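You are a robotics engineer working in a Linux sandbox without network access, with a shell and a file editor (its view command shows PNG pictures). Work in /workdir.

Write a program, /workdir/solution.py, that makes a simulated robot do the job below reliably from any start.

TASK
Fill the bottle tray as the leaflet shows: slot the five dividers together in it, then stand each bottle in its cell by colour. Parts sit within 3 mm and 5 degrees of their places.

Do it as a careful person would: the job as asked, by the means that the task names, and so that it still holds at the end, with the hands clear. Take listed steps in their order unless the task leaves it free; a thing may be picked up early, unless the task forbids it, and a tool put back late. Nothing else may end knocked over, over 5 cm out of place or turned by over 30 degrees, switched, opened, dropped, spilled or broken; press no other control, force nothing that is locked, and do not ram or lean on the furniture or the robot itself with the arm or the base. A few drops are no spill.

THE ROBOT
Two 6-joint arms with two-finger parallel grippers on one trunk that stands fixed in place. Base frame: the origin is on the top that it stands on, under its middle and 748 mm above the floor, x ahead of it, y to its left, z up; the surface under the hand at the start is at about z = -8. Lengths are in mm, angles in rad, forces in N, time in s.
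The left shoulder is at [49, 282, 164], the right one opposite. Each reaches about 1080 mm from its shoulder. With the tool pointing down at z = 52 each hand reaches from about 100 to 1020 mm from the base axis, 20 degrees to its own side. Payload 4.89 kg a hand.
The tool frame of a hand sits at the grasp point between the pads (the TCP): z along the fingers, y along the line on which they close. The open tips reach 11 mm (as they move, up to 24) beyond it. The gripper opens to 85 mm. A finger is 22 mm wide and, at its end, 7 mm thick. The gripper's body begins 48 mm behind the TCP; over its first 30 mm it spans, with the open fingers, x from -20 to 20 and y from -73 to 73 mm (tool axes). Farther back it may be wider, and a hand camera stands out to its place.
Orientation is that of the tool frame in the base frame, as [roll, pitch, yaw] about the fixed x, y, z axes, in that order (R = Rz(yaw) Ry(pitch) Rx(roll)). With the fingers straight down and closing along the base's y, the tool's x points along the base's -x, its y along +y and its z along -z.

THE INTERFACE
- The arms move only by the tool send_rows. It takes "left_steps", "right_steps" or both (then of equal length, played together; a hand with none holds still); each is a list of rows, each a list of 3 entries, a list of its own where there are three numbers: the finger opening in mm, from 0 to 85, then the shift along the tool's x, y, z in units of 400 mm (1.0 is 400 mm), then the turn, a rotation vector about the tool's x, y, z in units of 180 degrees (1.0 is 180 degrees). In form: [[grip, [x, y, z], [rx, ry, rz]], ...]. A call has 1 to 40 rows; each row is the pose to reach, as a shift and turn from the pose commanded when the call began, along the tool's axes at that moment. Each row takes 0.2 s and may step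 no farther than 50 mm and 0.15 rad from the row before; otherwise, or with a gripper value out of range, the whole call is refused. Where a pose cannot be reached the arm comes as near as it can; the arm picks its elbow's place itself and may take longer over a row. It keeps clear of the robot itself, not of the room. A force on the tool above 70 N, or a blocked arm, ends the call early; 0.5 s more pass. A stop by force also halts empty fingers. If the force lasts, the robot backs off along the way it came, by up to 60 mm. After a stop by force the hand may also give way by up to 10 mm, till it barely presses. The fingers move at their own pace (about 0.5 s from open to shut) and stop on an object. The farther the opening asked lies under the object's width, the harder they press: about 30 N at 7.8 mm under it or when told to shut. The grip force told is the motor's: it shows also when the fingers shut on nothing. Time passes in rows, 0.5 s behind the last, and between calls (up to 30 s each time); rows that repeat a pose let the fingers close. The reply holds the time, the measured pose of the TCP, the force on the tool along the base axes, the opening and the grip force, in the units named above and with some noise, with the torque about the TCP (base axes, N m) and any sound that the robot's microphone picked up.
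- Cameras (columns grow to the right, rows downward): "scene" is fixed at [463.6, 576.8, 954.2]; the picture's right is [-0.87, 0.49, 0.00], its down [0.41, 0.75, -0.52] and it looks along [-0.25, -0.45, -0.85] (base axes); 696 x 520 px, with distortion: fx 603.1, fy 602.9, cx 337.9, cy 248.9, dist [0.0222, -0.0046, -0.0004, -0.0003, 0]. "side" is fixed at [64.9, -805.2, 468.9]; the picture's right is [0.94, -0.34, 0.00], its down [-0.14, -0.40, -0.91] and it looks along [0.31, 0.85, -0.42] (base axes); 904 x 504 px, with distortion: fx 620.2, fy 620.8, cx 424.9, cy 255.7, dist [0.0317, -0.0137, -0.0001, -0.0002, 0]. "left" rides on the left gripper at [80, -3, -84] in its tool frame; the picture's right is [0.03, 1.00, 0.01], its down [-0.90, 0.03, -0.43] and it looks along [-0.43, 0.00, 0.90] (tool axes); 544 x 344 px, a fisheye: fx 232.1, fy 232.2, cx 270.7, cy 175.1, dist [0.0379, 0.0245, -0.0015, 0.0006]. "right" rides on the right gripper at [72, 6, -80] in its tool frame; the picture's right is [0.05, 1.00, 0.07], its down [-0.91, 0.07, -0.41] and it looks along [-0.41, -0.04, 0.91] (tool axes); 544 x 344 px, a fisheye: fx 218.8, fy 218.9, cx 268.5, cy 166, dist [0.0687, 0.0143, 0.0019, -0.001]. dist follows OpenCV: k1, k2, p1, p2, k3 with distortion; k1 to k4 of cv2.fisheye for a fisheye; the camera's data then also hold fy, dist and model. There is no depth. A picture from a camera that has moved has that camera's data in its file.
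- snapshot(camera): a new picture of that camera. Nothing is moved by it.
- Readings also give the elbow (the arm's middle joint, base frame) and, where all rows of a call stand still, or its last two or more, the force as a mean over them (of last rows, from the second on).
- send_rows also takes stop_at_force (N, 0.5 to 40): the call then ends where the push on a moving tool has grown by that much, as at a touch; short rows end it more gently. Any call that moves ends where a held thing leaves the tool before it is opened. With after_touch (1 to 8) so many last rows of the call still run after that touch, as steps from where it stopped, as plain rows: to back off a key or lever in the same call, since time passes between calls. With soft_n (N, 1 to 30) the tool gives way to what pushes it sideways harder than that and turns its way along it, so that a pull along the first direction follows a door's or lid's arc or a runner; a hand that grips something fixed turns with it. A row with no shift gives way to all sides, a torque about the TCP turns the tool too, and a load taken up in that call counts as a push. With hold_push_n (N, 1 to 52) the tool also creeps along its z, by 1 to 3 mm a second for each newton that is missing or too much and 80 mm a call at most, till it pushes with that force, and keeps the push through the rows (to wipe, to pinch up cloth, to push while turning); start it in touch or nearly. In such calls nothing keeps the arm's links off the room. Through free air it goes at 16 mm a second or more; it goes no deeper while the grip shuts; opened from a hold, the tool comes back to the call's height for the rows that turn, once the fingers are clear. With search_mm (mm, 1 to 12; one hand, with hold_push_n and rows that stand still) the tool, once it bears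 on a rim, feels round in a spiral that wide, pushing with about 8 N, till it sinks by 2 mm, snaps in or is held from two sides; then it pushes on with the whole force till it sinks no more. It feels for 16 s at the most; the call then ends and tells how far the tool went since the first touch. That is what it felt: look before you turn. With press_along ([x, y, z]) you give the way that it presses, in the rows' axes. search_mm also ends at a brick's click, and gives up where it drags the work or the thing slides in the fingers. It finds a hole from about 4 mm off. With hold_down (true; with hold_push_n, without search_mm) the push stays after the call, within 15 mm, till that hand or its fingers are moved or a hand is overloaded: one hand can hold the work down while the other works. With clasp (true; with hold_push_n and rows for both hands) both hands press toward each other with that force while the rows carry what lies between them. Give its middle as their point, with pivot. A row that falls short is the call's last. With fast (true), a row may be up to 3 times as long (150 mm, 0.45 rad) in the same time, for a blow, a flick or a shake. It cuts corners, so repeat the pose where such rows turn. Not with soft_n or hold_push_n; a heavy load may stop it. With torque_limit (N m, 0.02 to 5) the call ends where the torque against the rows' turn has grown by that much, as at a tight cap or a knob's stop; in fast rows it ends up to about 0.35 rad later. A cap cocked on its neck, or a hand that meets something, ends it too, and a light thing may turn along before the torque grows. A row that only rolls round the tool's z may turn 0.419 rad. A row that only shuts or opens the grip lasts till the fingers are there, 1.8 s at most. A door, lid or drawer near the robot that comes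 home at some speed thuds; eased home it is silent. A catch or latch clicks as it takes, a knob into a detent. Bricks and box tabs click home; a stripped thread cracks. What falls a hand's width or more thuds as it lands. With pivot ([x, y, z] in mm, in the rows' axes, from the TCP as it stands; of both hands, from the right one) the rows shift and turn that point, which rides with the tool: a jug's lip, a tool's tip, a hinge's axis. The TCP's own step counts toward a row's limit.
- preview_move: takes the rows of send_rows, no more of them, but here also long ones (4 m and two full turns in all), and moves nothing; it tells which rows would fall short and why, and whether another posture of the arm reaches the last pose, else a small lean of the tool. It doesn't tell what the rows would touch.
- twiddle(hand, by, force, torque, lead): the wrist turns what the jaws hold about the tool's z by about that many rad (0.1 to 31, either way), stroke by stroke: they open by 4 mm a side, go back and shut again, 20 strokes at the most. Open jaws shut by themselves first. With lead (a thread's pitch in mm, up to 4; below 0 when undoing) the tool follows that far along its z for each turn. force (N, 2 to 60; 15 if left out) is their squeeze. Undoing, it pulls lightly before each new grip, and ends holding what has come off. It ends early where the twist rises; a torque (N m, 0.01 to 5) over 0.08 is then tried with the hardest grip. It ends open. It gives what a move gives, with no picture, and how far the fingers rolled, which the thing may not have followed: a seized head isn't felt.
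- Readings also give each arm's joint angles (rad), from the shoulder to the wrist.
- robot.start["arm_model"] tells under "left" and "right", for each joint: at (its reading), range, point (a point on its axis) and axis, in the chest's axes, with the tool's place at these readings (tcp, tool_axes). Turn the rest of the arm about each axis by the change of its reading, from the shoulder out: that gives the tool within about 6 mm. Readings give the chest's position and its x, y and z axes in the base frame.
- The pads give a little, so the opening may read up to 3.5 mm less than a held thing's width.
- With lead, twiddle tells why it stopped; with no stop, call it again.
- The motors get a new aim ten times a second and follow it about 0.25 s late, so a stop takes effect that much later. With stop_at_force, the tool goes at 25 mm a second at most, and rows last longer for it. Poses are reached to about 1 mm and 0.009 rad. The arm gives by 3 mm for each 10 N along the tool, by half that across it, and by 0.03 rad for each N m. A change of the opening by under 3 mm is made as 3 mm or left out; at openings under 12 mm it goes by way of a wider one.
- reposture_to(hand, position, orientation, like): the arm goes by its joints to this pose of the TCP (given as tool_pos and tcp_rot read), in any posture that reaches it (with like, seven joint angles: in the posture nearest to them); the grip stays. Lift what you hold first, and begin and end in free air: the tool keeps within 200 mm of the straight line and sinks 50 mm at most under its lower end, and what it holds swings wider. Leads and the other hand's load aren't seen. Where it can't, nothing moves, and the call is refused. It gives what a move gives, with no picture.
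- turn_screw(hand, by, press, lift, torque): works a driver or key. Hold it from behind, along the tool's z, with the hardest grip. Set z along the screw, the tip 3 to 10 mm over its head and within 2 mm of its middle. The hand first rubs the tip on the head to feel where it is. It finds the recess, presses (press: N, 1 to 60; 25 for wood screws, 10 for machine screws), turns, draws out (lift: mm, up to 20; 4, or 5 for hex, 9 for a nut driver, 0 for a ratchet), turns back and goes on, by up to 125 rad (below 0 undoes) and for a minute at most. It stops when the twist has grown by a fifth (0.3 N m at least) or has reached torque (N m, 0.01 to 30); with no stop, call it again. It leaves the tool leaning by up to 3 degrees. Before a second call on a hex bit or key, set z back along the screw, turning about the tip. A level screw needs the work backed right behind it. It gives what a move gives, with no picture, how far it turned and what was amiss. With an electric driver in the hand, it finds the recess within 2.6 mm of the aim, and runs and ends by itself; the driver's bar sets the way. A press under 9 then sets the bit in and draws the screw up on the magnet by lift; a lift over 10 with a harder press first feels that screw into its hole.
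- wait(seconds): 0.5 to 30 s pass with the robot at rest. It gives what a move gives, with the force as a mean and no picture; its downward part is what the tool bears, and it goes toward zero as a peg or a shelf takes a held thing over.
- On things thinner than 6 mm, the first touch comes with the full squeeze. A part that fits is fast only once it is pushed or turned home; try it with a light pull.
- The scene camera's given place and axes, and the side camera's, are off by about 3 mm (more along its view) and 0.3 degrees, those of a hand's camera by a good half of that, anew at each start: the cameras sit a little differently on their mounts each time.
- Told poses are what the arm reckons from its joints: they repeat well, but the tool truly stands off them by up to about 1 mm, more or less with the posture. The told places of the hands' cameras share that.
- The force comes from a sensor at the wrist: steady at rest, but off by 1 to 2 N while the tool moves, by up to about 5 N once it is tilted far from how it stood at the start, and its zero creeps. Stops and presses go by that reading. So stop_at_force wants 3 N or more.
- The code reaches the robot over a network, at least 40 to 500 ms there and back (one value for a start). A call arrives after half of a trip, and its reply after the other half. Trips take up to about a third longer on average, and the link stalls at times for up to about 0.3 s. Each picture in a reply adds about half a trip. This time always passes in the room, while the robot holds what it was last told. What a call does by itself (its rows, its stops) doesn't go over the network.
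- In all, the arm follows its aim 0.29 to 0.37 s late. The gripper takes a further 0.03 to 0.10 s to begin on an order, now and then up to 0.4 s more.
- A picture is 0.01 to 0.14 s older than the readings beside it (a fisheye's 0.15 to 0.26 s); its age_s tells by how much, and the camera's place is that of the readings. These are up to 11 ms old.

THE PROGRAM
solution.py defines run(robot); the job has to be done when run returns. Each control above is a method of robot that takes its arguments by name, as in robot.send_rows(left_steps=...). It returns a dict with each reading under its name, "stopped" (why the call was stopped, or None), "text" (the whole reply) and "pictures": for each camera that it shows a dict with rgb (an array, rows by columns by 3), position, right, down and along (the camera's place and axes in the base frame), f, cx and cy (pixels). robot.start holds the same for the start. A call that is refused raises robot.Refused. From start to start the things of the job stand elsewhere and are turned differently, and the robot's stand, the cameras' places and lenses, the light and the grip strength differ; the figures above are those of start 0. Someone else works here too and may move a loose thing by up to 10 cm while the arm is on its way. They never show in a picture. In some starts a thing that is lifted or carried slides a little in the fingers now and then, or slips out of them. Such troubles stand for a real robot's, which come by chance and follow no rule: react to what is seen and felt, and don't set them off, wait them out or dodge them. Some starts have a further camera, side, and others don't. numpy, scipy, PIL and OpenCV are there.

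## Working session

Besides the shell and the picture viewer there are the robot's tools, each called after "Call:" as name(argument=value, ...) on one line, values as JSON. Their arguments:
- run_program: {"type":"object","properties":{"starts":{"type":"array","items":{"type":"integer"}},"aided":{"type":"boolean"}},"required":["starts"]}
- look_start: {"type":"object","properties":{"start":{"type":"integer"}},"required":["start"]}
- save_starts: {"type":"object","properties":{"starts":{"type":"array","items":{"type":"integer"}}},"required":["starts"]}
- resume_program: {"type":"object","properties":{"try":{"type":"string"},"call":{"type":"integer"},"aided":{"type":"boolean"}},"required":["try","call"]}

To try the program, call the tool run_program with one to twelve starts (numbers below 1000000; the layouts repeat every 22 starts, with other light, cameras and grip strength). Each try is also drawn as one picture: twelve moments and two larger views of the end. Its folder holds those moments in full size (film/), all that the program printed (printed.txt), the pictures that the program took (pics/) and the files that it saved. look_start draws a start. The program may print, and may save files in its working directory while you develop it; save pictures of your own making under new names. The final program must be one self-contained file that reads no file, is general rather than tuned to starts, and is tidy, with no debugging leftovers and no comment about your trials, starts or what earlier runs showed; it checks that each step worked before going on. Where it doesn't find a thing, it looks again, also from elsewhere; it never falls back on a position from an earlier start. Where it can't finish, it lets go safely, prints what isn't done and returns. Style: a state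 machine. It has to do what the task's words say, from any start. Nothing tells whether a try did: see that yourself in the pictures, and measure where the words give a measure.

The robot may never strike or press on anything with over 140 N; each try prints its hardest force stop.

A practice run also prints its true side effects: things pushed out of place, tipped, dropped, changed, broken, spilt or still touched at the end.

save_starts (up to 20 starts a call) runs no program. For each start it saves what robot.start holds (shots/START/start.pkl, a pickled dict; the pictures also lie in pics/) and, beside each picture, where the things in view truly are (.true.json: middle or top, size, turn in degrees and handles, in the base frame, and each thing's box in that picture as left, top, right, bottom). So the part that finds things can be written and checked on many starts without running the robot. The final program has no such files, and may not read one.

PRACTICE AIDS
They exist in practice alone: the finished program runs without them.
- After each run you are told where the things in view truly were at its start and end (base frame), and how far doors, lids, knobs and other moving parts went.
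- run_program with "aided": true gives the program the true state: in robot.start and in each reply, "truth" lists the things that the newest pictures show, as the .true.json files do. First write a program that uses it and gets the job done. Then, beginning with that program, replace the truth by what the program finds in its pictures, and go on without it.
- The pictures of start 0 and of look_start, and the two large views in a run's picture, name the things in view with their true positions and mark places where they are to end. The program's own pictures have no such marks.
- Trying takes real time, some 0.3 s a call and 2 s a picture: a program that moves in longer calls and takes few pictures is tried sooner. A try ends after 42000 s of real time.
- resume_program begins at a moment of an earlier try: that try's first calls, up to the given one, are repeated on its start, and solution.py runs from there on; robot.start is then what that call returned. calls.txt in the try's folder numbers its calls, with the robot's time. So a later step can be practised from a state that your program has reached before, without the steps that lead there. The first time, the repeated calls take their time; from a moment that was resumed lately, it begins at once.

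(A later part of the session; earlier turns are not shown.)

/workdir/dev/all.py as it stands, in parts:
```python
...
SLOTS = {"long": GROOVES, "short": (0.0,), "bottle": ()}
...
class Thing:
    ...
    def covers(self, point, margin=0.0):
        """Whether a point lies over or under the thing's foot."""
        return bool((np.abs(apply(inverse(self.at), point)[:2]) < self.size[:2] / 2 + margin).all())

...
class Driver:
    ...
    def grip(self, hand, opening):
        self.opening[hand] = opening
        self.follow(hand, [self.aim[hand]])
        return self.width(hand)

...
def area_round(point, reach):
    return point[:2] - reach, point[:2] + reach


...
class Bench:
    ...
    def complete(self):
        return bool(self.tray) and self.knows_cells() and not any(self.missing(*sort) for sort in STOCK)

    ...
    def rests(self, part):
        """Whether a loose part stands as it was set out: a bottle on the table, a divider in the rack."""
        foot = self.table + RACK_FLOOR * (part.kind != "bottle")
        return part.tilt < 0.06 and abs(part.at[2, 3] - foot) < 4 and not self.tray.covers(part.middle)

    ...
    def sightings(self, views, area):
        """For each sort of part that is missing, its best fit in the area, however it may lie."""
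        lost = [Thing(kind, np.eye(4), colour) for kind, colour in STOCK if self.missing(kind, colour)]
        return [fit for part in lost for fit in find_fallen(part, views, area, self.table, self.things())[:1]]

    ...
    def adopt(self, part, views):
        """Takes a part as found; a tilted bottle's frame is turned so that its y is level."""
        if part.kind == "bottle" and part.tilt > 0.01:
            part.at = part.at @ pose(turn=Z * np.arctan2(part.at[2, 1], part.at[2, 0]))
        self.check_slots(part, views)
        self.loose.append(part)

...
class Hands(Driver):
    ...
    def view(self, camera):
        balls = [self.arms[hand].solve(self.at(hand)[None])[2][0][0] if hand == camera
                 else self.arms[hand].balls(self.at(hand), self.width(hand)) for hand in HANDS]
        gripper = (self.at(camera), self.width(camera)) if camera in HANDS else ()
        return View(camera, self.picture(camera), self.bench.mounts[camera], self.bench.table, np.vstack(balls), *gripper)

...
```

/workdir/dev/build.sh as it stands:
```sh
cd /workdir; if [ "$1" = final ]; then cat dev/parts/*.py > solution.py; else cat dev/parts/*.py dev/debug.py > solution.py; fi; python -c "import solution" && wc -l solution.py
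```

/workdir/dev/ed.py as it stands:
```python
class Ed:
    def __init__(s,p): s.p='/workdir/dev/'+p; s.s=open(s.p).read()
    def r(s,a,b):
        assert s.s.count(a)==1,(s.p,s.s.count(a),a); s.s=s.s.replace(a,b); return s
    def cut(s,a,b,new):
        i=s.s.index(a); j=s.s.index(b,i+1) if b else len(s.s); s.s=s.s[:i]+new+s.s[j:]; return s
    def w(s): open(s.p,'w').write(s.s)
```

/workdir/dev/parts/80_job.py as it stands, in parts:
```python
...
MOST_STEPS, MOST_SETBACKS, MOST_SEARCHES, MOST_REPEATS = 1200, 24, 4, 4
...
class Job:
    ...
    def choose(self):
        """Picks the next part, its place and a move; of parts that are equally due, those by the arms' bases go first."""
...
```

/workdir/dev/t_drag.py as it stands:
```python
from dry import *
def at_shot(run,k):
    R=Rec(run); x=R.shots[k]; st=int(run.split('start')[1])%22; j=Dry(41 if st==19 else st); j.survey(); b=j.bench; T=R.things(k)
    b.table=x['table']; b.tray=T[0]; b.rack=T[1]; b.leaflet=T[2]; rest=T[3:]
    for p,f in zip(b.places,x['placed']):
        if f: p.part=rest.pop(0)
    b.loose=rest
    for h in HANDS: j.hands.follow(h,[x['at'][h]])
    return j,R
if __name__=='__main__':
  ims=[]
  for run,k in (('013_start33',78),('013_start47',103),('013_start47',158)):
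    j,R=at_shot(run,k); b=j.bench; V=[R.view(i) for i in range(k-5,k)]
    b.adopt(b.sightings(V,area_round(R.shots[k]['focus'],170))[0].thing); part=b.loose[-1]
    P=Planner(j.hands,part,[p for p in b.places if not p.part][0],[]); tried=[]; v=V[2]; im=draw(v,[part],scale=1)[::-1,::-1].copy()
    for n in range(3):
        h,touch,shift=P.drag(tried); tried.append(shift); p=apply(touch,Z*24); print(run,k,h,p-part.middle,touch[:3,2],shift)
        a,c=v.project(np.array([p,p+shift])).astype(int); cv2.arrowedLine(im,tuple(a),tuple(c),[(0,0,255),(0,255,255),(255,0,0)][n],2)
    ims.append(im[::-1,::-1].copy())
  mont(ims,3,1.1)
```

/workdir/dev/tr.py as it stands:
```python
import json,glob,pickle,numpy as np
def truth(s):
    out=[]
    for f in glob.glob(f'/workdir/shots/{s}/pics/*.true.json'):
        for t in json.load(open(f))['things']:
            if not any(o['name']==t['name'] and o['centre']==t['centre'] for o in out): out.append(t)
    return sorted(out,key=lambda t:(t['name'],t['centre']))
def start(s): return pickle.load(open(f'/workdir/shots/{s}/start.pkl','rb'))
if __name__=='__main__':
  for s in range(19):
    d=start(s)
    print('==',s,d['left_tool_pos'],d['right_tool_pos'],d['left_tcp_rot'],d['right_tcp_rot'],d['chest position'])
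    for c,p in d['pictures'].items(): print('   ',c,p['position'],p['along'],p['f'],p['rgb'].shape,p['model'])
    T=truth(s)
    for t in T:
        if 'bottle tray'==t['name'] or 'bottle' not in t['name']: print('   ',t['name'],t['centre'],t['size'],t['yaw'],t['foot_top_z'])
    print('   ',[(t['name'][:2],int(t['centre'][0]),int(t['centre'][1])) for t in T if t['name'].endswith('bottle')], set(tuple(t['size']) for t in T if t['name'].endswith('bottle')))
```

View /workdir/dev/m2.png

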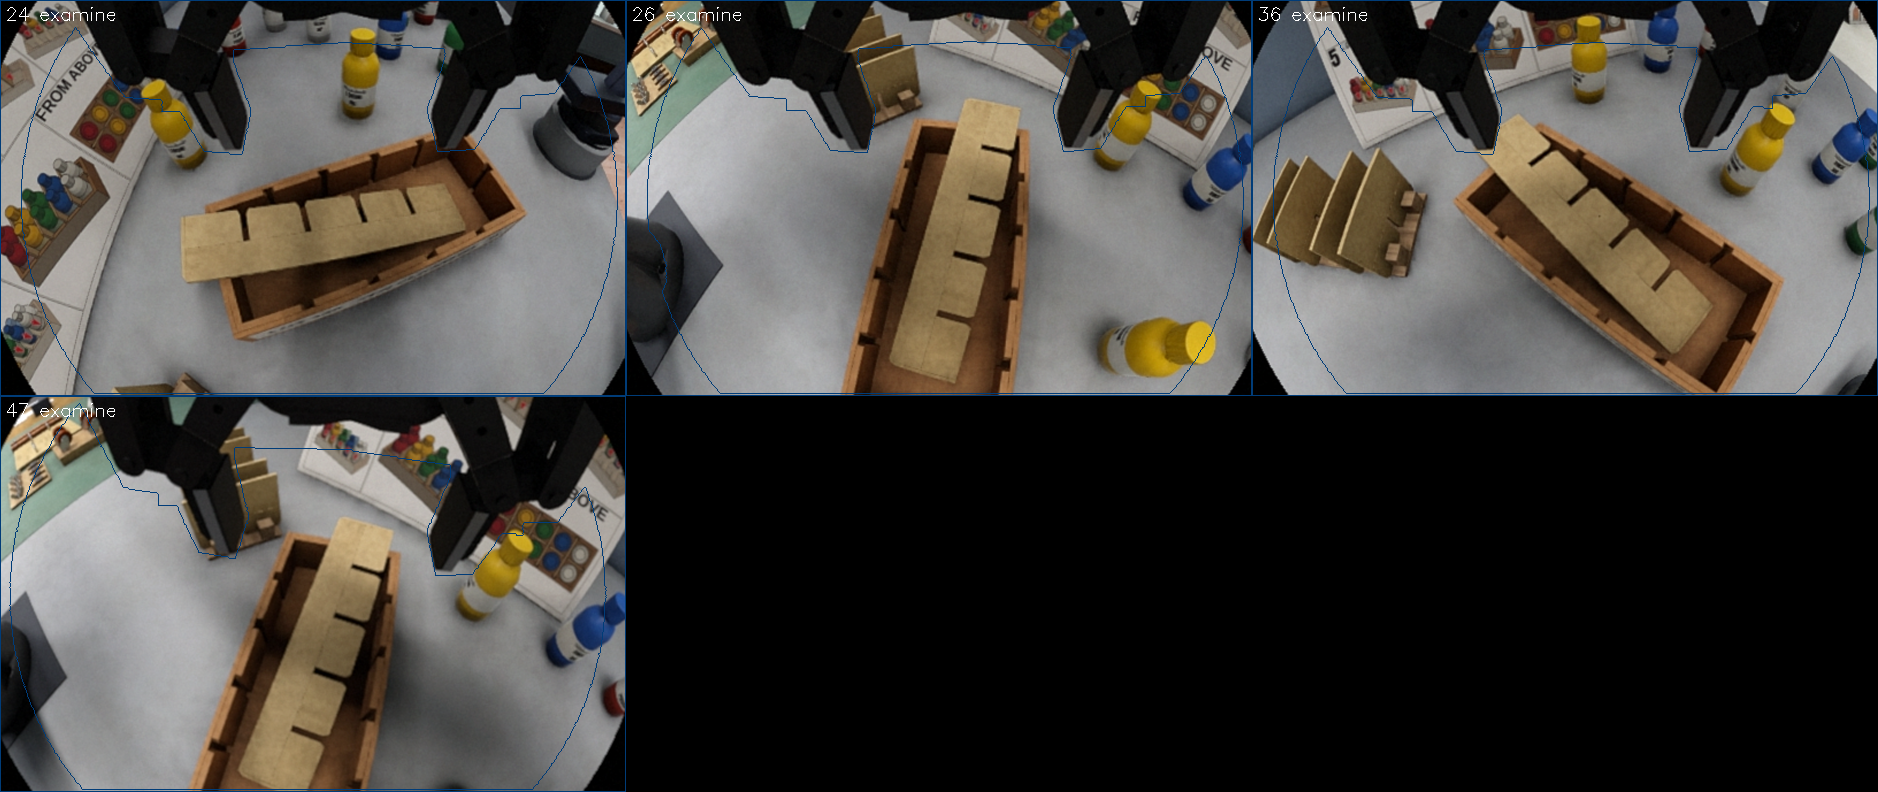

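View /workdir/dev/m1.png

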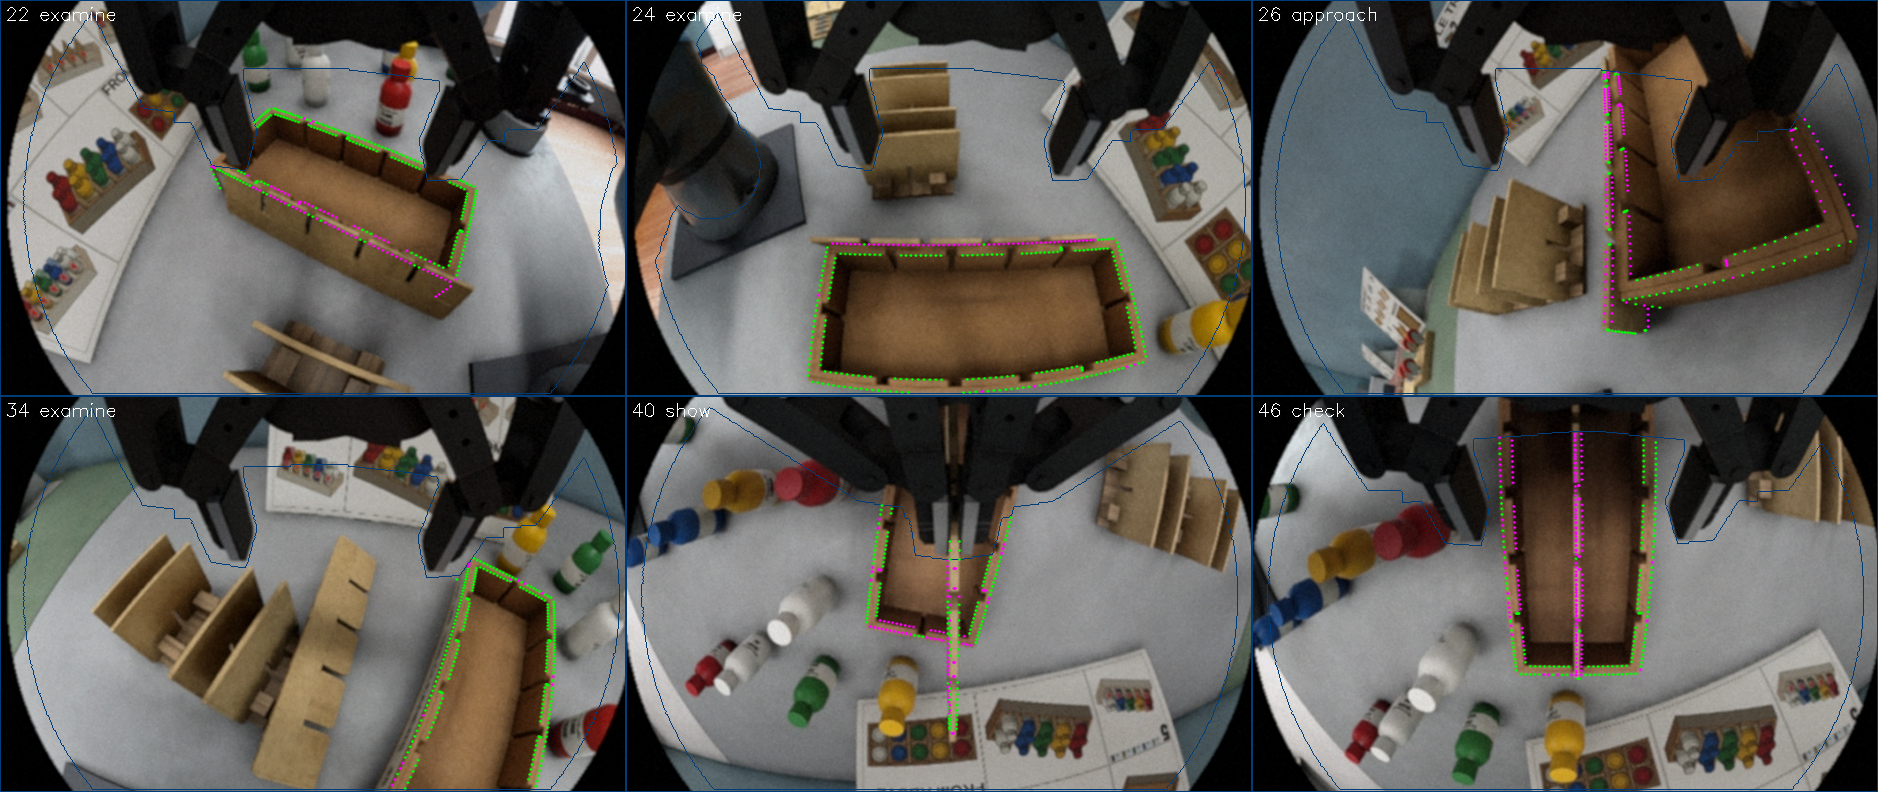

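```bash
cd /workdir/dev; cat > e2.py <<'E'
from ed import Ed
Ed('parts/75_grips.py').r('''(28, -28, 0) if kind == "short" else (48, -48, 0, 96, -96)''','''(28, -28, 0, 42, -42) if kind == "short" else (48, -48, 0, 96, -96, 114, -114)''').r('''not self.bench.tray.covers(self.part.middle) else ():''','''not self.bench.tray.covers(self.part.middle, 40) else ():''').w()
Ed('parts/80_job.py').r('''        bench, hands = self.bench, self.hands
        self.move = None
        if not bench.complete():''','''        bench, hands = self.bench, self.hands
        self.move = self.stuck = None
        if not bench.complete():''').r('''            self.move, self.stuck = None, planners[0]
            if not bench.rests(part):
                return self.drag
        return self.inspect
''','''            self.move = None
            if not bench.rests(part) and len(self.drags) < MOST_DRAGS:
                self.stuck = planners[0]
                if bench.tray.covers(part.middle, 30):
                    break
        return self.drag if self.stuck else self.inspect
''').r('''        self.focus = part.middle
        if plan:
            hand, touch, shift = plan
            self.drags.append((part.middle, shift))
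''','''        hand, touch, shift = plan or (None, None, Z)
        self.focus = part.middle
        self.drags.append((part.middle, shift))
        if plan:
''').r('''MOST_STEPS, MOST_SETBACKS, MOST_SEARCHES, MOST_REPEATS = 1200, 24, 4, 4''','''MOST_STEPS, MOST_SETBACKS, MOST_DRAGS, MOST_SEARCHES, MOST_REPEATS = 1200, 24, 10, 4, 4''').w()
E
python e2.py; cat > t_stuck.py <<'E'
from t_drag import *
for a in sys.argv[1:]:
    run,k=a.split(':'); k=int(k)
    j,R=at_shot(run,k); b=j.bench; V=[R.view(i) for i in range(k-5,k)]
    if not b.complete(): b.adopt(b.sightings(V,area_round(R.shots[k]['focus'],170))[0].thing,V)
    t0=time.time(); st=j.choose(); m=j.move
    print(a,st.__name__,m and (m.part.name,m.hand,m.grip.width,m.grip.point,m.grip.tool[:3,2],m.cost),'%.1fs'%(time.time()-t0))
E
python t_stuck.py 020_start24:28 020_start24:39 020_start24:50 020_start26:26; cat dry.py | head -60
```

```text
020_start24:28 inspect None 0.0s
020_start24:39 inspect None 0.0s
020_start24:50 inspect None 0.0s
020_start26:26 drag None 2.7s
from common import *
import tr
LEAF=pickle.load(open('leaf.pkl','rb'))
class Fake:
    class Refused(Exception): pass
    def __init__(s,st):
        s.start=tr.start(st); s.r={k:v for k,v in s.start.items() if k!='pictures'}; s.rows=0; s.width=None
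    def preview_move(s,**k): return dict(text='')
    def send_rows(s,**k):
        for h in HANDS:
            if h+'_steps' in k:
                g,sh,tu=k[h+'_steps'][-1]; T=pose(s.r[h+'_tool_pos']); T[:3,:3]=Rotation.from_euler('xyz',s.r[h+'_tcp_rot']).as_matrix()
                T=T@pose(np.array(sh)*400,np.array(tu)*np.pi); s.r[h+'_tool_pos']=T[:3,3].tolist(); s.r[h+'_tcp_rot']=Rotation.from_matrix(T[:3,:3]).as_euler('xyz').tolist()
                s.r[h+'_grip_width']=s.width(h,g); s.r['time_s']+=0.2*len(k[h+'_steps'])+0.7
        return dict(s.r,stopped=None,text='')
class Dry(Job):
    def __init__(s,st):
        f=Fake(st); super().__init__(f); f.width=lambda h,g: max([g]+[m.grip.width for m in (s.move,s.move and s.move.giver) if m and m.hand==h]); s.st=st
        s.hands.view=lambda c:None; s.bench.update=lambda *a,**k:None; s.bench.calibrate=lambda *a:None; s.bench.track_tray=lambda *a:True; s.bench.read_leaflet=lambda *a:None
    def survey(s):
        b=s.bench; T=true_things(tr.truth(s.st)); tray=[t for t in T if t.kind=='tray'][0]; b.table=tray.at[2,3]; b.put_tray(tray.at); b.loose=[t for t in T if t is not tray]; b.place_rack()
        L=LEAF.get(s.st); b.leaflet=Thing('leaflet',L if L is not None else pose((565,tray.at[1,3],b.table+10),-Z*np.pi/2)@pose(turn=-X*LEAFLET_LEAN))
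        b.places+=[Place('bottle',pose((x,y,TRAY_FLOOR)),c) for (y,x),c in zip(itertools.product(CELL_ROWS,CELL_COLUMNS),COLOURS*2)]
        b.complete=lambda:True
        for h,sd in zip(HANDS,(1,-1)):
            x,y,yaw=MIDDLE_STATIONS[-1]; s.hands.follow(h,[tool_down((x,sd*y,SAFE_HEIGHT),sd*yaw)])
        s.focus=b.tray.middle
        return s.calibrate
    def measure(s,**k): return True
    def fit_held(s,*a): pass
    def check(s): s.hands.move(s.move.hand,[raised(s.hands.aim[s.move.hand],30)]); s.hands.grip(s.move.hand,85.); return s.choose
    def press(s): return s.check
    def inspect(s): return s.finish
    def search(s): s.searches+=1; return s.choose if s.searches<4 else s.finish
def dry(st,verbose=True):
    j=Dry(st); state=j.survey; out=[]; t0=time.time(); worst=0
    while state:
        n=state.__name__; t1=time.time(); state=j.step(state); worst=max(worst,time.time()-t1); m=j.move
        if n=='drag': out.append('DRAG')
        if n=='carry' and m: out.append('%s%s%s%s'%(m.part.kind[0] if m.part.kind!='long' else 'G',m.hand[0].upper(),('%d'%m.grip.cost) if m.grip.cost else '',('' if m.watched else '-')+('k%.2f'%(m.grip.slack/22) if m.grip.slack else '')))
        if n=='recover': out.append('!!')
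    print(st,' '.join(out),'t=%d cpu %.0f worst %.1f'%(j.hands.reading['time_s'],time.time()-t0,worst),flush=True); return j
if __name__=='__main__':
    for st in map(int,sys.argv[1:]) if sys.argv[1:] else list(range(19))+[41,20,21]: dry(st)
```

```bash
cd /workdir/dev; python - <<'E'
from ed import Ed
Ed('t_drag.py').r("b.tray=T[0]; b.rack=T[1]; b.leaflet=T[2]; rest=T[3:]","b.tray=T[0]; b.rack,b.leaflet=[next((t for t in T if t.kind==n),None) for n in ('rack','leaflet')]; rest=[t for t in T if t.kind in SLOTS]").r("    return j,R","    del b.complete\n    return j,R").w()
Ed('dry.py').r("return s.calibrate","return s.feel").r("if n=='drag'","if n=='feel': out.append('feel%d'%j.hands.reading['time_s'])\n        if n=='drag'").w()
E
python t_stuck.py 020_start24:28 020_start24:39 020_start24:50 020_start26:26; (python dry.py 0 1 2 3 4 5 6 7 8 9 10 > /tmp/a.txt &  python dry.py 11 12 13 14 15 16 17 18 41 20 21 > /tmp/b.txt; wait); cat /tmp/a.txt /tmp/b.txt | grep -v "is filled"
```

```text
020_start24:28 approach ('long divider', 'left', 54.0, array([114.,   0.,  27.]), array([ 0., -1.,  0.]), np.float64(62.34052971645712)) 2.7s
020_start24:39 approach ('long divider', 'left', 54.0, array([114.,   0.,  27.]), array([ 0.34, -0.94,  0.  ]), np.float64(72.22312675054428)) 2.7s
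020_start24:50 approach ('long divider', 'left', 54.0, array([114.,   0.,  27.]), array([ 0., -1.,  0.]), np.float64(62.403096135121494)) 2.8s
020_start26:26 drag None 2.8s
0 feel14 GR sL6 sR sL sL bR11 bR bR bR bR bR bL bR bR bR t=500 cpu 6 worst 0.8
1 feel14 GL sL sL sL sL bR6 bR bR bR bR bR bR bR bR- bR t=551 cpu 11 worst 3.8
2 feel13 GL sL sL sL sL bR11 bR6 bR bR bR bR bR bR bR bL t=501 cpu 14 worst 5.4
3 feel14 GL sR sL sL sL bR6 bR bR bR bR bR bR bR bR bL t=497 cpu 5 worst 0.5
4 feel15 GL sL sL sL sL bR6 bR bR bR bR bR bL bR bR bL t=553 cpu 6 worst 0.8
5 feel14 GL sL18 sL11 sL sL bR6 bR bR bR bR bR bR bR bR bR t=517 cpu 6 worst 1.3
6 feel13 GL sL sL sL sL bR16 bR bR bR bR bR bR bR bR bR t=515 cpu 7 worst 0.8
7 feel15 GL sL sL sL sL bR11 bR bR bR bR bR bR bR bR bR t=532 cpu 6 worst 0.8
8 feel16 GL sL sL sL sL bR11 bR bR bR bR bR bR bR bR bL t=525 cpu 5 worst 0.7
9 feel18 GL18-k0.13 sL6- sL11-k0.07 sL11-k0.29 sL6-k0.52 bL- bL- bL- bL- bL- bL- bL- bL- bL- bL- t=428 cpu 6 worst 0.7
10 feel13 GL sL sL sL sL bR bR bR bR bL bR bR bR bR bR t=537 cpu 6 worst 0.8
11 feel14 GL sR sL sL sL bR6 bR bR bR bR bR bR bR bL bR t=505 cpu 5 worst 0.5
Not in place: yellow bottle
12 feel13 GL sL sL sL sL bR bR bR bR bR bR bR bR bR t=490 cpu 8 worst 1.0
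13 feel13 GL sL sL sL sL bL bR11 bR bR bR bR bR bR bR bR t=493 cpu 7 worst 0.9
14 feel15 GL sL sL sL sL bR bR bR bR bR bR bR bR bR bR t=528 cpu 6 worst 0.8
15 feel13 GL sL sL sL sL bR bR bR bR bR bR bR bR bR bR t=516 cpu 6 worst 0.8
16 feel15 GL sL sL6 sL sL bR6 bR bR- bR bR bR bR bR bR bR t=584 cpu 21 worst 3.6
17 feel14 GL sL sL sL sL bR6 bR bR bR bR bR bR bR bR bR t=502 cpu 5 worst 0.8
18 feel13 GL sR sR sL sL bR bR bR bR bR bR bR bR bR bR t=502 cpu 6 worst 0.8
41 feel14 GR sL11 sR sL sL bR bR bR bR bR bR bR bR bR- bL t=518 cpu 11 worst 3.1
20 feel13 GL sL6 sL sL sL bR6 bR6 bR bR bR bR bR bR bR bR t=489 cpu 4 worst 0.4
21 feel14 GL sL sL sL sL bR6 bR bR bR bR bR bR bR bR bR t=500 cpu 6 worst 0.9
```

```bash
cd /workdir/dev; sed -i 's/^INJECT = .*/INJECT = [dict(long=0.25, short=0.4, bottle=0.25, rows=(2, 22), most=5)]/' debug.py; sh build.sh
```

```text
2369 solution.py
```

Call:
run_program(starts=[110,112,114,116,118,120,125,129], aided=true)

```text
start 110: the program ran to its end; ended at 1209 s after 842 calls; force stops 0; side effects: none; picture: runs/021_start110/film.png
truly, at the start (base frame, mm): bottle tray middle [342.0, 88.0, 19.0], turned -79.0 degrees; long divider middle [262.0, 390.0, 31.0], turned 32.0 degrees; short divider middle [228.0, 454.0, 39.0], turned -147.0 degrees; short divider middle [247.0, 423.0, 39.0], turned -147.0 degrees; short divider middle [287.0, 363.0, 39.0], turned -147.0 degrees; short divider middle [306.0, 333.0, 39.0], turned -147.0 degrees; floor polish bottle middle [186.0, -134.0, 48.0], turned -2.0 degrees; floor polish bottle middle [322.0, -357.0, 48.0], turned -33.0 degrees; lemon oil bottle middle [231.0, -98.0, 48.0], turned 43.0 degrees; lemon oil bottle middle [339.0, -94.0, 48.0], turned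 -134.0 degrees; pine wash bottle middle [116.0, 30.0, 48.0], turned -14.0 degrees; pine wash bottle middle [189.0, -355.0, 48.0], turned -32.0 degrees; rinse aid bottle middle [366.0, -156.0, 48.0], turned 24.0 degrees; rinse aid bottle middle [515.0, -182.0, 48.0], turned 11.0 degrees; silver dip bottle middle [392.0, -227.0, 48.0], turned 101.0 degrees; silver dip bottle middle [476.0, -32.0, 48.0], turned 4.0 degrees
truly, at the end (base frame, mm): bottle tray middle [341.0, 87.0, 19.0], turned -79.0 degrees; long divider middle [341.0, 88.0, 27.0], turned 101.0 degrees; short divider middle [327.0, 159.0, 35.0], turned 11.0 degrees; short divider middle [336.0, 111.0, 35.0], turned -169.0 degrees; short divider middle [345.0, 64.0, 35.0], turned -169.0 degrees; short divider middle [354.0, 17.0, 35.0], turned -169.0 degrees; floor polish bottle middle [299.0, 178.0, 52.0], turned 160.0 degrees; floor polish bottle middle [346.0, 187.0, 52.0], turned 46.0 degrees; lemon oil bottle middle [356.0, 138.0, 52.0], turned 53.0 degrees; lemon oil bottle middle [309.0, 131.0, 52.0], turned -101.0 degrees; pine wash bottle middle [317.0, 83.0, 52.0], turned 20.0 degrees; pine wash bottle middle [365.0, 91.0, 52.0], turned 31.0 degrees; rinse aid bottle middle [325.0, 36.0, 52.0], turned 112.0 degrees; rinse aid bottle middle [373.0, 44.0, 52.0], turned 44.0 degrees; silver dip bottle middle [383.0, -2.0, 52.0], turned 146.0 degrees; silver dip bottle middle [335.0, -13.0, 52.0], turned 15.0 degrees
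carry: INJECTED: the held thing left the tool
carry: INJECTED: the held thing left the tool
carry: INJECTED: the held thing left the tool
carry: INJECTED: the held thing left the tool
carry: INJECTED: the held thing left the tool
The tray is filled.

start 112: the program ran to its end; ended at 938 s after 685 calls; force stops 0; side effects: none; picture: runs/021_start112/film.png
truly, at the start (base frame, mm): bottle tray middle [290.0, 118.0, 19.0], turned 21.0 degrees; long divider middle [431.0, 359.0, 31.0], turned -31.0 degrees; short divider middle [486.0, 410.0, 39.0], turned 149.0 degrees; short divider middle [468.0, 379.0, 39.0], turned -31.0 degrees; short divider middle [431.0, 317.0, 39.0], turned 149.0 degrees; short divider middle [413.0, 286.0, 39.0], turned 150.0 degrees; floor polish bottle middle [477.0, -196.0, 48.0], turned -38.0 degrees; floor polish bottle middle [147.0, -305.0, 48.0], turned -131.0 degrees; lemon oil bottle middle [291.0, -44.0, 48.0], turned -113.0 degrees; lemon oil bottle middle [483.0, 25.0, 48.0], turned 97.0 degrees; pine wash bottle middle [202.0, -281.0, 48.0], turned 74.0 degrees; pine wash bottle middle [147.0, -138.0, 48.0], turned -16.0 degrees; rinse aid bottle middle [235.0, -174.0, 48.0], turned -62.0 degrees; rinse aid bottle middle [492.0, -95.0, 48.0], turned 10.0 degrees; silver dip bottle middle [342.0, -222.0, 48.0], turned 97.0 degrees; silver dip bottle middle [418.0, -270.0, 48.0], turned 25.0 degrees
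truly, at the end (base frame, mm): bottle tray middle [291.0, 114.0, 19.0], turned 22.0 degrees; long divider middle [291.0, 115.0, 27.0], turned 22.0 degrees; short divider middle [224.0, 88.0, 35.0], turned -68.0 degrees; short divider middle [268.0, 106.0, 35.0], turned -68.0 degrees; short divider middle [313.0, 124.0, 35.0], turned 112.0 degrees; short divider middle [357.0, 142.0, 35.0], turned 112.0 degrees; floor polish bottle middle [369.0, 174.0, 52.0], turned 63.0 degrees; floor polish bottle middle [388.0, 130.0, 52.0], turned -107.0 degrees; lemon oil bottle middle [345.0, 110.0, 52.0], turned -113.0 degrees; lemon oil bottle middle [326.0, 156.0, 52.0], turned 96.0 degrees; pine wash bottle middle [300.0, 90.0, 52.0], turned 118.0 degrees; pine wash bottle middle [281.0, 137.0, 52.0], turned 9.0 degrees; rinse aid bottle middle [254.0, 75.0, 52.0], turned -39.0 degrees; rinse aid bottle middle [235.0, 119.0, 52.0], turned 54.0 degrees; silver dip bottle middle [211.0, 57.0, 52.0], turned 142.0 degrees; silver dip bottle middle [192.0, 102.0, 52.0], turned 94.0 degrees
carry: INJECTED: the held thing left the tool
carry: stopped in row 7 (right hand): the held thing left the tool; the commanded pose is now the measured one
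The tray is filled.

start 114: the program ran to its end; ended at 1129 s after 663 calls; force stops 0; side effects: none; picture: runs/021_start114/film.png
truly, at the start (base frame, mm): bottle tray middle [280.0, 155.0, 23.0], turned 154.0 degrees; long divider middle [313.0, 385.0, 35.0], turned -22.0 degrees; short divider middle [340.0, 451.0, 43.0], turned 158.0 degrees; short divider middle [327.0, 418.0, 43.0], turned 158.0 degrees; short divider middle [300.0, 351.0, 43.0], turned 158.0 degrees; short divider middle [286.0, 318.0, 43.0], turned -21.0 degrees; floor polish bottle middle [368.0, -230.0, 52.0], turned -10.0 degrees; floor polish bottle middle [216.0, 28.0, 52.0], turned 61.0 degrees; lemon oil bottle middle [193.0, -46.0, 52.0], turned -103.0 degrees; lemon oil bottle middle [443.0, 29.0, 52.0], turned -154.0 degrees; pine wash bottle middle [421.0, -72.0, 52.0], turned 1.0 degrees; pine wash bottle middle [52.0, -165.0, 52.0], turned 133.0 degrees; rinse aid bottle middle [171.0, -291.0, 52.0], turned -66.0 degrees; rinse aid bottle middle [189.0, -149.0, 52.0], turned -11.0 degrees; silver dip bottle middle [321.0, -30.0, 52.0], turned 9.0 degrees; silver dip bottle middle [368.0, -155.0, 52.0], turned 134.0 degrees
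truly, at the end (base frame, mm): bottle tray middle [282.0, 155.0, 23.0], turned 154.0 degrees; long divider middle [282.0, 155.0, 31.0], turned -26.0 degrees; short divider middle [347.0, 123.0, 39.0], turned 64.0 degrees; short divider middle [304.0, 144.0, 39.0], turned 64.0 degrees; short divider middle [260.0, 165.0, 39.0], turned 64.0 degrees; short divider middle [217.0, 186.0, 39.0], turned -116.0 degrees; floor polish bottle middle [206.0, 219.0, 56.0], turned 55.0 degrees; floor polish bottle middle [186.0, 175.0, 56.0], turned 79.0 degrees; lemon oil bottle middle [250.0, 197.0, 56.0], turned -106.0 degrees; lemon oil bottle middle [228.0, 154.0, 56.0], turned -158.0 degrees; pine wash bottle middle [293.0, 176.0, 56.0], turned 20.0 degrees; pine wash bottle middle [272.0, 132.0, 56.0], turned -117.0 degrees; rinse aid bottle middle [335.0, 154.0, 56.0], turned -46.0 degrees; rinse aid bottle middle [315.0, 112.0, 56.0], turned -15.0 degrees; silver dip bottle middle [359.0, 90.0, 56.0], turned 6.0 degrees; silver dip bottle middle [379.0, 135.0, 56.0], turned 153.0 degrees
lift: INJECTED: the held thing left the tool
carry: INJECTED: the held thing left the tool
carry: INJECTED: the held thing left the tool
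The tray is filled.

start 116: the program ran to its end; ended at 1050 s after 726 calls; force stops 0; side effects: none; picture: runs/021_start116/film.png
truly, at the start (base frame, mm): bottle tray middle [299.0, 44.0, 20.0], turned -87.0 degrees; long divider middle [283.0, 299.0, 32.0], turned -35.0 degrees; short divider middle [324.0, 358.0, 40.0], turned 145.0 degrees; short divider middle [303.0, 329.0, 40.0], turned 145.0 degrees; short divider middle [262.0, 269.0, 40.0], turned 145.0 degrees; short divider middle [242.0, 240.0, 40.0], turned 145.0 degrees; floor polish bottle middle [362.0, -138.0, 49.0], turned 8.0 degrees; floor polish bottle middle [216.0, -152.0, 49.0], turned 123.0 degrees; lemon oil bottle middle [437.0, -62.0, 49.0], turned -51.0 degrees; lemon oil bottle middle [292.0, -122.0, 49.0], turned -18.0 degrees; pine wash bottle middle [256.0, -288.0, 49.0], turned -147.0 degrees; pine wash bottle middle [294.0, -187.0, 49.0], turned 101.0 degrees; rinse aid bottle middle [363.0, -239.0, 49.0], turned 175.0 degrees; rinse aid bottle middle [109.0, -177.0, 49.0], turned 73.0 degrees; silver dip bottle middle [129.0, -309.0, 49.0], turned 107.0 degrees; silver dip bottle middle [337.0, -427.0, 49.0], turned 123.0 degrees
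truly, at the end (base frame, mm): bottle tray middle [299.0, 45.0, 20.0], turned -87.0 degrees; long divider middle [299.0, 45.0, 28.0], turned -87.0 degrees; short divider middle [301.0, 21.0, 36.0], turned -176.0 degrees; short divider middle [298.0, 69.0, 36.0], turned -176.0 degrees; short divider middle [303.0, -27.0, 36.0], turned 3.0 degrees; short divider middle [295.0, 117.0, 36.0], turned 4.0 degrees; floor polish bottle middle [268.0, 140.0, 53.0], turned 35.0 degrees; floor polish bottle middle [318.0, 142.0, 53.0], turned 149.0 degrees; lemon oil bottle middle [273.0, 91.0, 53.0], turned -25.0 degrees; lemon oil bottle middle [320.0, 94.0, 53.0], turned 9.0 degrees; pine wash bottle middle [323.0, 46.0, 53.0], turned -98.0 degrees; pine wash bottle middle [275.0, 44.0, 53.0], turned 127.0 degrees; rinse aid bottle middle [277.0, -5.0, 53.0], turned -137.0 degrees; rinse aid bottle middle [327.0, -1.0, 53.0], turned 99.0 degrees; silver dip bottle middle [328.0, -51.0, 53.0], turned 87.0 degrees; silver dip bottle middle [281.0, -52.0, 53.0], turned -166.0 degrees
carry: INJECTED: the held thing left the tool
carry: INJECTED: the held thing left the tool
lift: INJECTED: the held thing left the tool
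lift: INJECTED: the held thing left the tool
lift: INJECTED: the held thing left the tool
The tray is filled.

start 118: the program ran to its end; ended at 1040 s after 567 calls; force stops 2, the hardest at 70 N; side effects: none; picture: runs/021_start118/film.png
truly, at the start (base frame, mm): bottle tray middle [226.0, 80.0, 22.0], turned 176.0 degrees; long divider middle [329.0, 308.0, 34.0], turned -18.0 degrees; short divider middle [351.0, 377.0, 42.0], turned 162.0 degrees; short divider middle [340.0, 342.0, 42.0], turned 162.0 degrees; short divider middle [318.0, 274.0, 42.0], turned 162.0 degrees; short divider middle [307.0, 240.0, 42.0], turned 162.0 degrees; floor polish bottle middle [283.0, -282.0, 51.0], turned -1.0 degrees; floor polish bottle middle [241.0, -36.0, 51.0], turned -71.0 degrees; lemon oil bottle middle [390.0, -177.0, 51.0], turned -22.0 degrees; lemon oil bottle middle [488.0, -174.0, 51.0], turned 1.0 degrees; pine wash bottle middle [303.0, -107.0, 51.0], turned -84.0 degrees; pine wash bottle middle [158.0, -313.0, 51.0], turned -92.0 degrees; rinse aid bottle middle [424.0, 14.0, 51.0], turned 29.0 degrees; rinse aid bottle middle [416.0, -61.0, 51.0], turned 45.0 degrees; silver dip bottle middle [121.0, -67.0, 51.0], turned 22.0 degrees; silver dip bottle middle [178.0, -177.0, 51.0], turned -5.0 degrees
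truly, at the end (base frame, mm): bottle tray middle [436.0, 57.0, 22.0], turned 178.0 degrees; long divider middle [460.0, 58.0, 29.0], turned -9.0 degrees; short divider middle [351.0, 377.0, 42.0], turned 162.0 degrees; short divider middle [340.0, 342.0, 42.0], turned 162.0 degrees; short divider middle [318.0, 274.0, 42.0], turned 162.0 degrees; short divider middle [307.0, 239.0, 42.0], turned 162.0 degrees; floor polish bottle middle [283.0, -282.0, 51.0], turned -1.0 degrees; floor polish bottle middle [241.0, -36.0, 51.0], turned -71.0 degrees; lemon oil bottle middle [390.0, -177.0, 51.0], turned -22.0 degrees; lemon oil bottle middle [488.0, -174.0, 51.0], turned 1.0 degrees; pine wash bottle middle [303.0, -107.0, 51.0], turned -84.0 degrees; pine wash bottle middle [158.0, -313.0, 51.0], turned -92.0 degrees; rinse aid bottle middle [506.0, -20.0, 51.0], turned -2.0 degrees; rinse aid bottle middle [416.0, -61.0, 51.0], turned 45.0 degrees; silver dip bottle middle [121.0, -67.0, 51.0], turned 22.0 degrees; silver dip bottle middle [178.0, -177.0, 51.0], turned -5.0 degrees
carry: INJECTED: the held thing left the tool
drag: no grip could take the long divider as it lay
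drag: no grip could take the long divider as it lay
drag: no grip could take the long divider as it lay
grasp: the fingers did not shut on the part as they should
drag: no grip could take the long divider as it lay
drag: no grip could take the long divider as it lay
drag: no grip could take the long divider as it lay
drag: no grip could take the long divider as it lay
drag: no grip could take the long divider as it lay
drag: no grip could take the long divider as it lay
drag: no grip could take the long divider as it lay
Not in place: long divider, short divider, short divider, short divider, short divider, red bottle, yellow bottle, green bottle, blue bottle, white bottle, red bottle, yellow bottle, green bottle, blue bottle, white bottle

start 120: the program ran to its end; ended at 1261 s after 685 calls; force stops 0; side effects: none; picture: runs/021_start120/film.png
truly, at the start (base frame, mm): bottle tray middle [266.0, 131.0, 22.0], turned -95.0 degrees; long divider middle [294.0, 427.0, 34.0], turned -24.0 degrees; short divider middle [322.0, 493.0, 42.0], turned 156.0 degrees; short divider middle [308.0, 460.0, 42.0], turned 156.0 degrees; short divider middle [279.0, 394.0, 42.0], turned 156.0 degrees; short divider middle [265.0, 361.0, 42.0], turned 156.0 degrees; floor polish bottle middle [329.0, -211.0, 51.0], turned -177.0 degrees; floor polish bottle middle [253.0, -45.0, 51.0], turned -162.0 degrees; lemon oil bottle middle [406.0, -215.0, 51.0], turned 120.0 degrees; lemon oil bottle middle [134.0, -157.0, 51.0], turned -79.0 degrees; pine wash bottle middle [228.0, -106.0, 51.0], turned -163.0 degrees; pine wash bottle middle [133.0, -12.0, 51.0], turned -10.0 degrees; rinse aid bottle middle [557.0, -27.0, 51.0], turned 134.0 degrees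; rinse aid bottle middle [370.0, 74.0, 51.0], turned -148.0 degrees; silver dip bottle middle [384.0, -152.0, 51.0], turned 14.0 degrees; silver dip bottle middle [389.0, -291.0, 51.0], turned -109.0 degrees
truly, at the end (base frame, mm): bottle tray middle [266.0, 129.0, 22.0], turned -95.0 degrees; long divider middle [266.0, 129.0, 30.0], turned -95.0 degrees; short divider middle [263.0, 105.0, 38.0], turned -5.0 degrees; short divider middle [259.0, 58.0, 38.0], turned -5.0 degrees; short divider middle [268.0, 153.0, 38.0], turned -5.0 degrees; short divider middle [272.0, 201.0, 38.0], turned -5.0 degrees; floor polish bottle middle [298.0, 222.0, 55.0], turned 116.0 degrees; floor polish bottle middle [250.0, 226.0, 55.0], turned -144.0 degrees; lemon oil bottle middle [248.0, 179.0, 55.0], turned 160.0 degrees; lemon oil bottle middle [294.0, 175.0, 55.0], turned -62.0 degrees; pine wash bottle middle [289.0, 126.0, 55.0], turned -146.0 degrees; pine wash bottle middle [243.0, 132.0, 55.0], turned -15.0 degrees; rinse aid bottle middle [238.0, 84.0, 55.0], turned 151.0 degrees; rinse aid bottle middle [284.0, 80.0, 55.0], turned -153.0 degrees; silver dip bottle middle [234.0, 36.0, 55.0], turned 32.0 degrees; silver dip bottle middle [282.0, 32.0, 55.0], turned -69.0 degrees
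carry: INJECTED: the held thing left the tool
lift: INJECTED: the held thing left the tool
carry: INJECTED: the held thing left the tool
The tray is filled.

start 125: the program ran to its end; ended at 2725 s after 1516 calls; force stops 1, the hardest at 70 N; side effects: none; picture: runs/021_start125/film.png
truly, at the start (base frame, mm): bottle tray middle [294.0, 60.0, 19.0], turned -105.0 degrees; long divider middle [348.0, 299.0, 31.0], turned 2.0 degrees; short divider middle [345.0, 371.0, 39.0], turned -178.0 degrees; short divider middle [347.0, 335.0, 39.0], turned -178.0 degrees; short divider middle [350.0, 263.0, 39.0], turned -178.0 degrees; short divider middle [351.0, 227.0, 39.0], turned -178.0 degrees; floor polish bottle middle [258.0, -134.0, 48.0], turned 21.0 degrees; floor polish bottle middle [124.0, -211.0, 48.0], turned -144.0 degrees; lemon oil bottle middle [452.0, -168.0, 48.0], turned 176.0 degrees; lemon oil bottle middle [466.0, -275.0, 48.0], turned 132.0 degrees; pine wash bottle middle [112.0, -29.0, 48.0], turned 90.0 degrees; pine wash bottle middle [270.0, -263.0, 48.0], turned -23.0 degrees; rinse aid bottle middle [387.0, -247.0, 48.0], turned 18.0 degrees; rinse aid bottle middle [198.0, -223.0, 48.0], turned 8.0 degrees; silver dip bottle middle [266.0, -333.0, 48.0], turned 44.0 degrees; silver dip bottle middle [392.0, -27.0, 48.0], turned 11.0 degrees
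truly, at the end (base frame, mm): bottle tray middle [240.0, 65.0, 19.0], turned -105.0 degrees; long divider middle [240.0, 65.0, 27.0], turned -105.0 degrees; short divider middle [258.0, 135.0, 35.0], turned 165.0 degrees; short divider middle [246.0, 88.0, 35.0], turned 165.0 degrees; short divider middle [234.0, 42.0, 35.0], turned 165.0 degrees; short divider middle [222.0, -4.0, 35.0], turned 165.0 degrees; floor polish bottle middle [242.0, 165.0, 52.0], turned 52.0 degrees; floor polish bottle middle [289.0, 153.0, 52.0], turned -123.0 degrees; lemon oil bottle middle [229.0, 118.0, 52.0], turned -154.0 degrees; lemon oil bottle middle [276.0, 106.0, 52.0], turned -175.0 degrees; pine wash bottle middle [264.0, 60.0, 52.0], turned 75.0 degrees; pine wash bottle middle [271.0, -263.0, 48.0], turned -23.0 degrees; rinse aid bottle middle [204.0, 24.0, 52.0], turned 71.0 degrees; rinse aid bottle middle [251.0, 14.0, 52.0], turned 38.0 degrees; silver dip bottle middle [194.0, -21.0, 52.0], turned 19.0 degrees; silver dip bottle middle [240.0, -33.0, 52.0], turned 19.0 degrees
feel: stopped in row 5 (left hand): the force on the tool passed its limit at 70 N (the readings are from after the stop); the commanded pose is now the measured one
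carry: INJECTED: the held thing left the tool
carry: INJECTED: the held thing left the tool
lift: stopped in row 8 (left hand): the held thing left the tool; the commanded pose is now the measured one
carry: INJECTED: the held thing left the tool
carry: INJECTED: the held thing left the tool
carry: INJECTED: the held thing left the tool
grasp: the fingers did not shut on the part as they should
grasp: the fingers did not shut on the part as they should
grasp: the fingers did not shut on the part as they should
grasp: the fingers did not shut on the part as they should
grasp: the fingers did not shut on the part as they should
put_down: the white bottle had to be put down
carry: stopped in row 4 (left hand): the held thing left the tool; the commanded pose is now the measured one
lift: stopped in row 8 (left hand): the held thing left the tool; the commanded pose is now the measured one
lift: stopped in row 4 (right hand): the held thing left the tool; the commanded pose is now the measured one
Not in place: green bottle

start 129: the program ran to its end; ended at 1984 s after 1200 calls; force stops 0; side effects: none; picture: runs/021_start129/film.png
truly, at the start (base frame, mm): bottle tray middle [207.0, 91.0, 20.0], turned -87.0 degrees; long divider middle [240.0, 369.0, 32.0], turned 33.0 degrees; short divider middle [201.0, 429.0, 40.0], turned -147.0 degrees; short divider middle [220.0, 399.0, 40.0], turned -147.0 degrees; short divider middle [259.0, 338.0, 40.0], turned -147.0 degrees; short divider middle [278.0, 308.0, 40.0], turned -147.0 degrees; floor polish bottle middle [336.0, -77.0, 49.0], turned 3.0 degrees; floor polish bottle middle [397.0, -158.0, 49.0], turned 26.0 degrees; lemon oil bottle middle [275.0, -245.0, 49.0], turned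 85.0 degrees; lemon oil bottle middle [66.0, -120.0, 49.0], turned 7.0 degrees; pine wash bottle middle [223.0, -290.0, 49.0], turned -5.0 degrees; pine wash bottle middle [255.0, -146.0, 49.0], turned 138.0 degrees; rinse aid bottle middle [342.0, -334.0, 49.0], turned -150.0 degrees; rinse aid bottle middle [436.0, -222.0, 49.0], turned 168.0 degrees; silver dip bottle middle [362.0, 34.0, 49.0], turned 69.0 degrees; silver dip bottle middle [339.0, -184.0, 49.0], turned 2.0 degrees
truly, at the end (base frame, mm): bottle tray middle [242.0, 95.0, 20.0], turned -98.0 degrees; long divider middle [366.0, -57.0, -1.0], turned 82.0 degrees; short divider middle [252.0, 166.0, 36.0], turned -8.0 degrees; short divider middle [245.0, 119.0, 36.0], turned 172.0 degrees; short divider middle [239.0, 71.0, 36.0], turned 172.0 degrees; short divider middle [232.0, 24.0, 36.0], turned 172.0 degrees; floor polish bottle middle [231.0, 194.0, 53.0], turned 18.0 degrees; floor polish bottle middle [280.0, 187.0, 53.0], turned 63.0 degrees; lemon oil bottle middle [272.0, 139.0, 53.0], turned 121.0 degrees; lemon oil bottle middle [225.0, 148.0, 53.0], turned 0.0 degrees; pine wash bottle middle [265.0, 92.0, 53.0], turned 55.0 degrees; pine wash bottle middle [217.0, 99.0, 53.0], turned 152.0 degrees; rinse aid bottle middle [260.0, 44.0, 53.0], turned -90.0 degrees; rinse aid bottle middle [212.0, 51.0, 53.0], turned -155.0 degrees; silver dip bottle middle [205.0, 5.0, 53.0], turned -177.0 degrees; silver dip bottle middle [252.0, -3.0, 53.0], turned 39.0 degrees
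align: out of reach
carry: INJECTED: the held thing left the tool
drag: no grip could take the long divider as it lay
drag: no grip could take the long divider as it lay
drag: no grip could take the long divider as it lay
drag: no grip could take the long divider as it lay
drag: no grip could take the long divider as it lay
drag: no grip could take the long divider as it lay
drag: no grip could take the long divider as it lay
drag: no grip could take the long divider as it lay
drag: no grip could take the long divider as it lay
drag: no grip could take the long divider as it lay
Not in place: long divider
```

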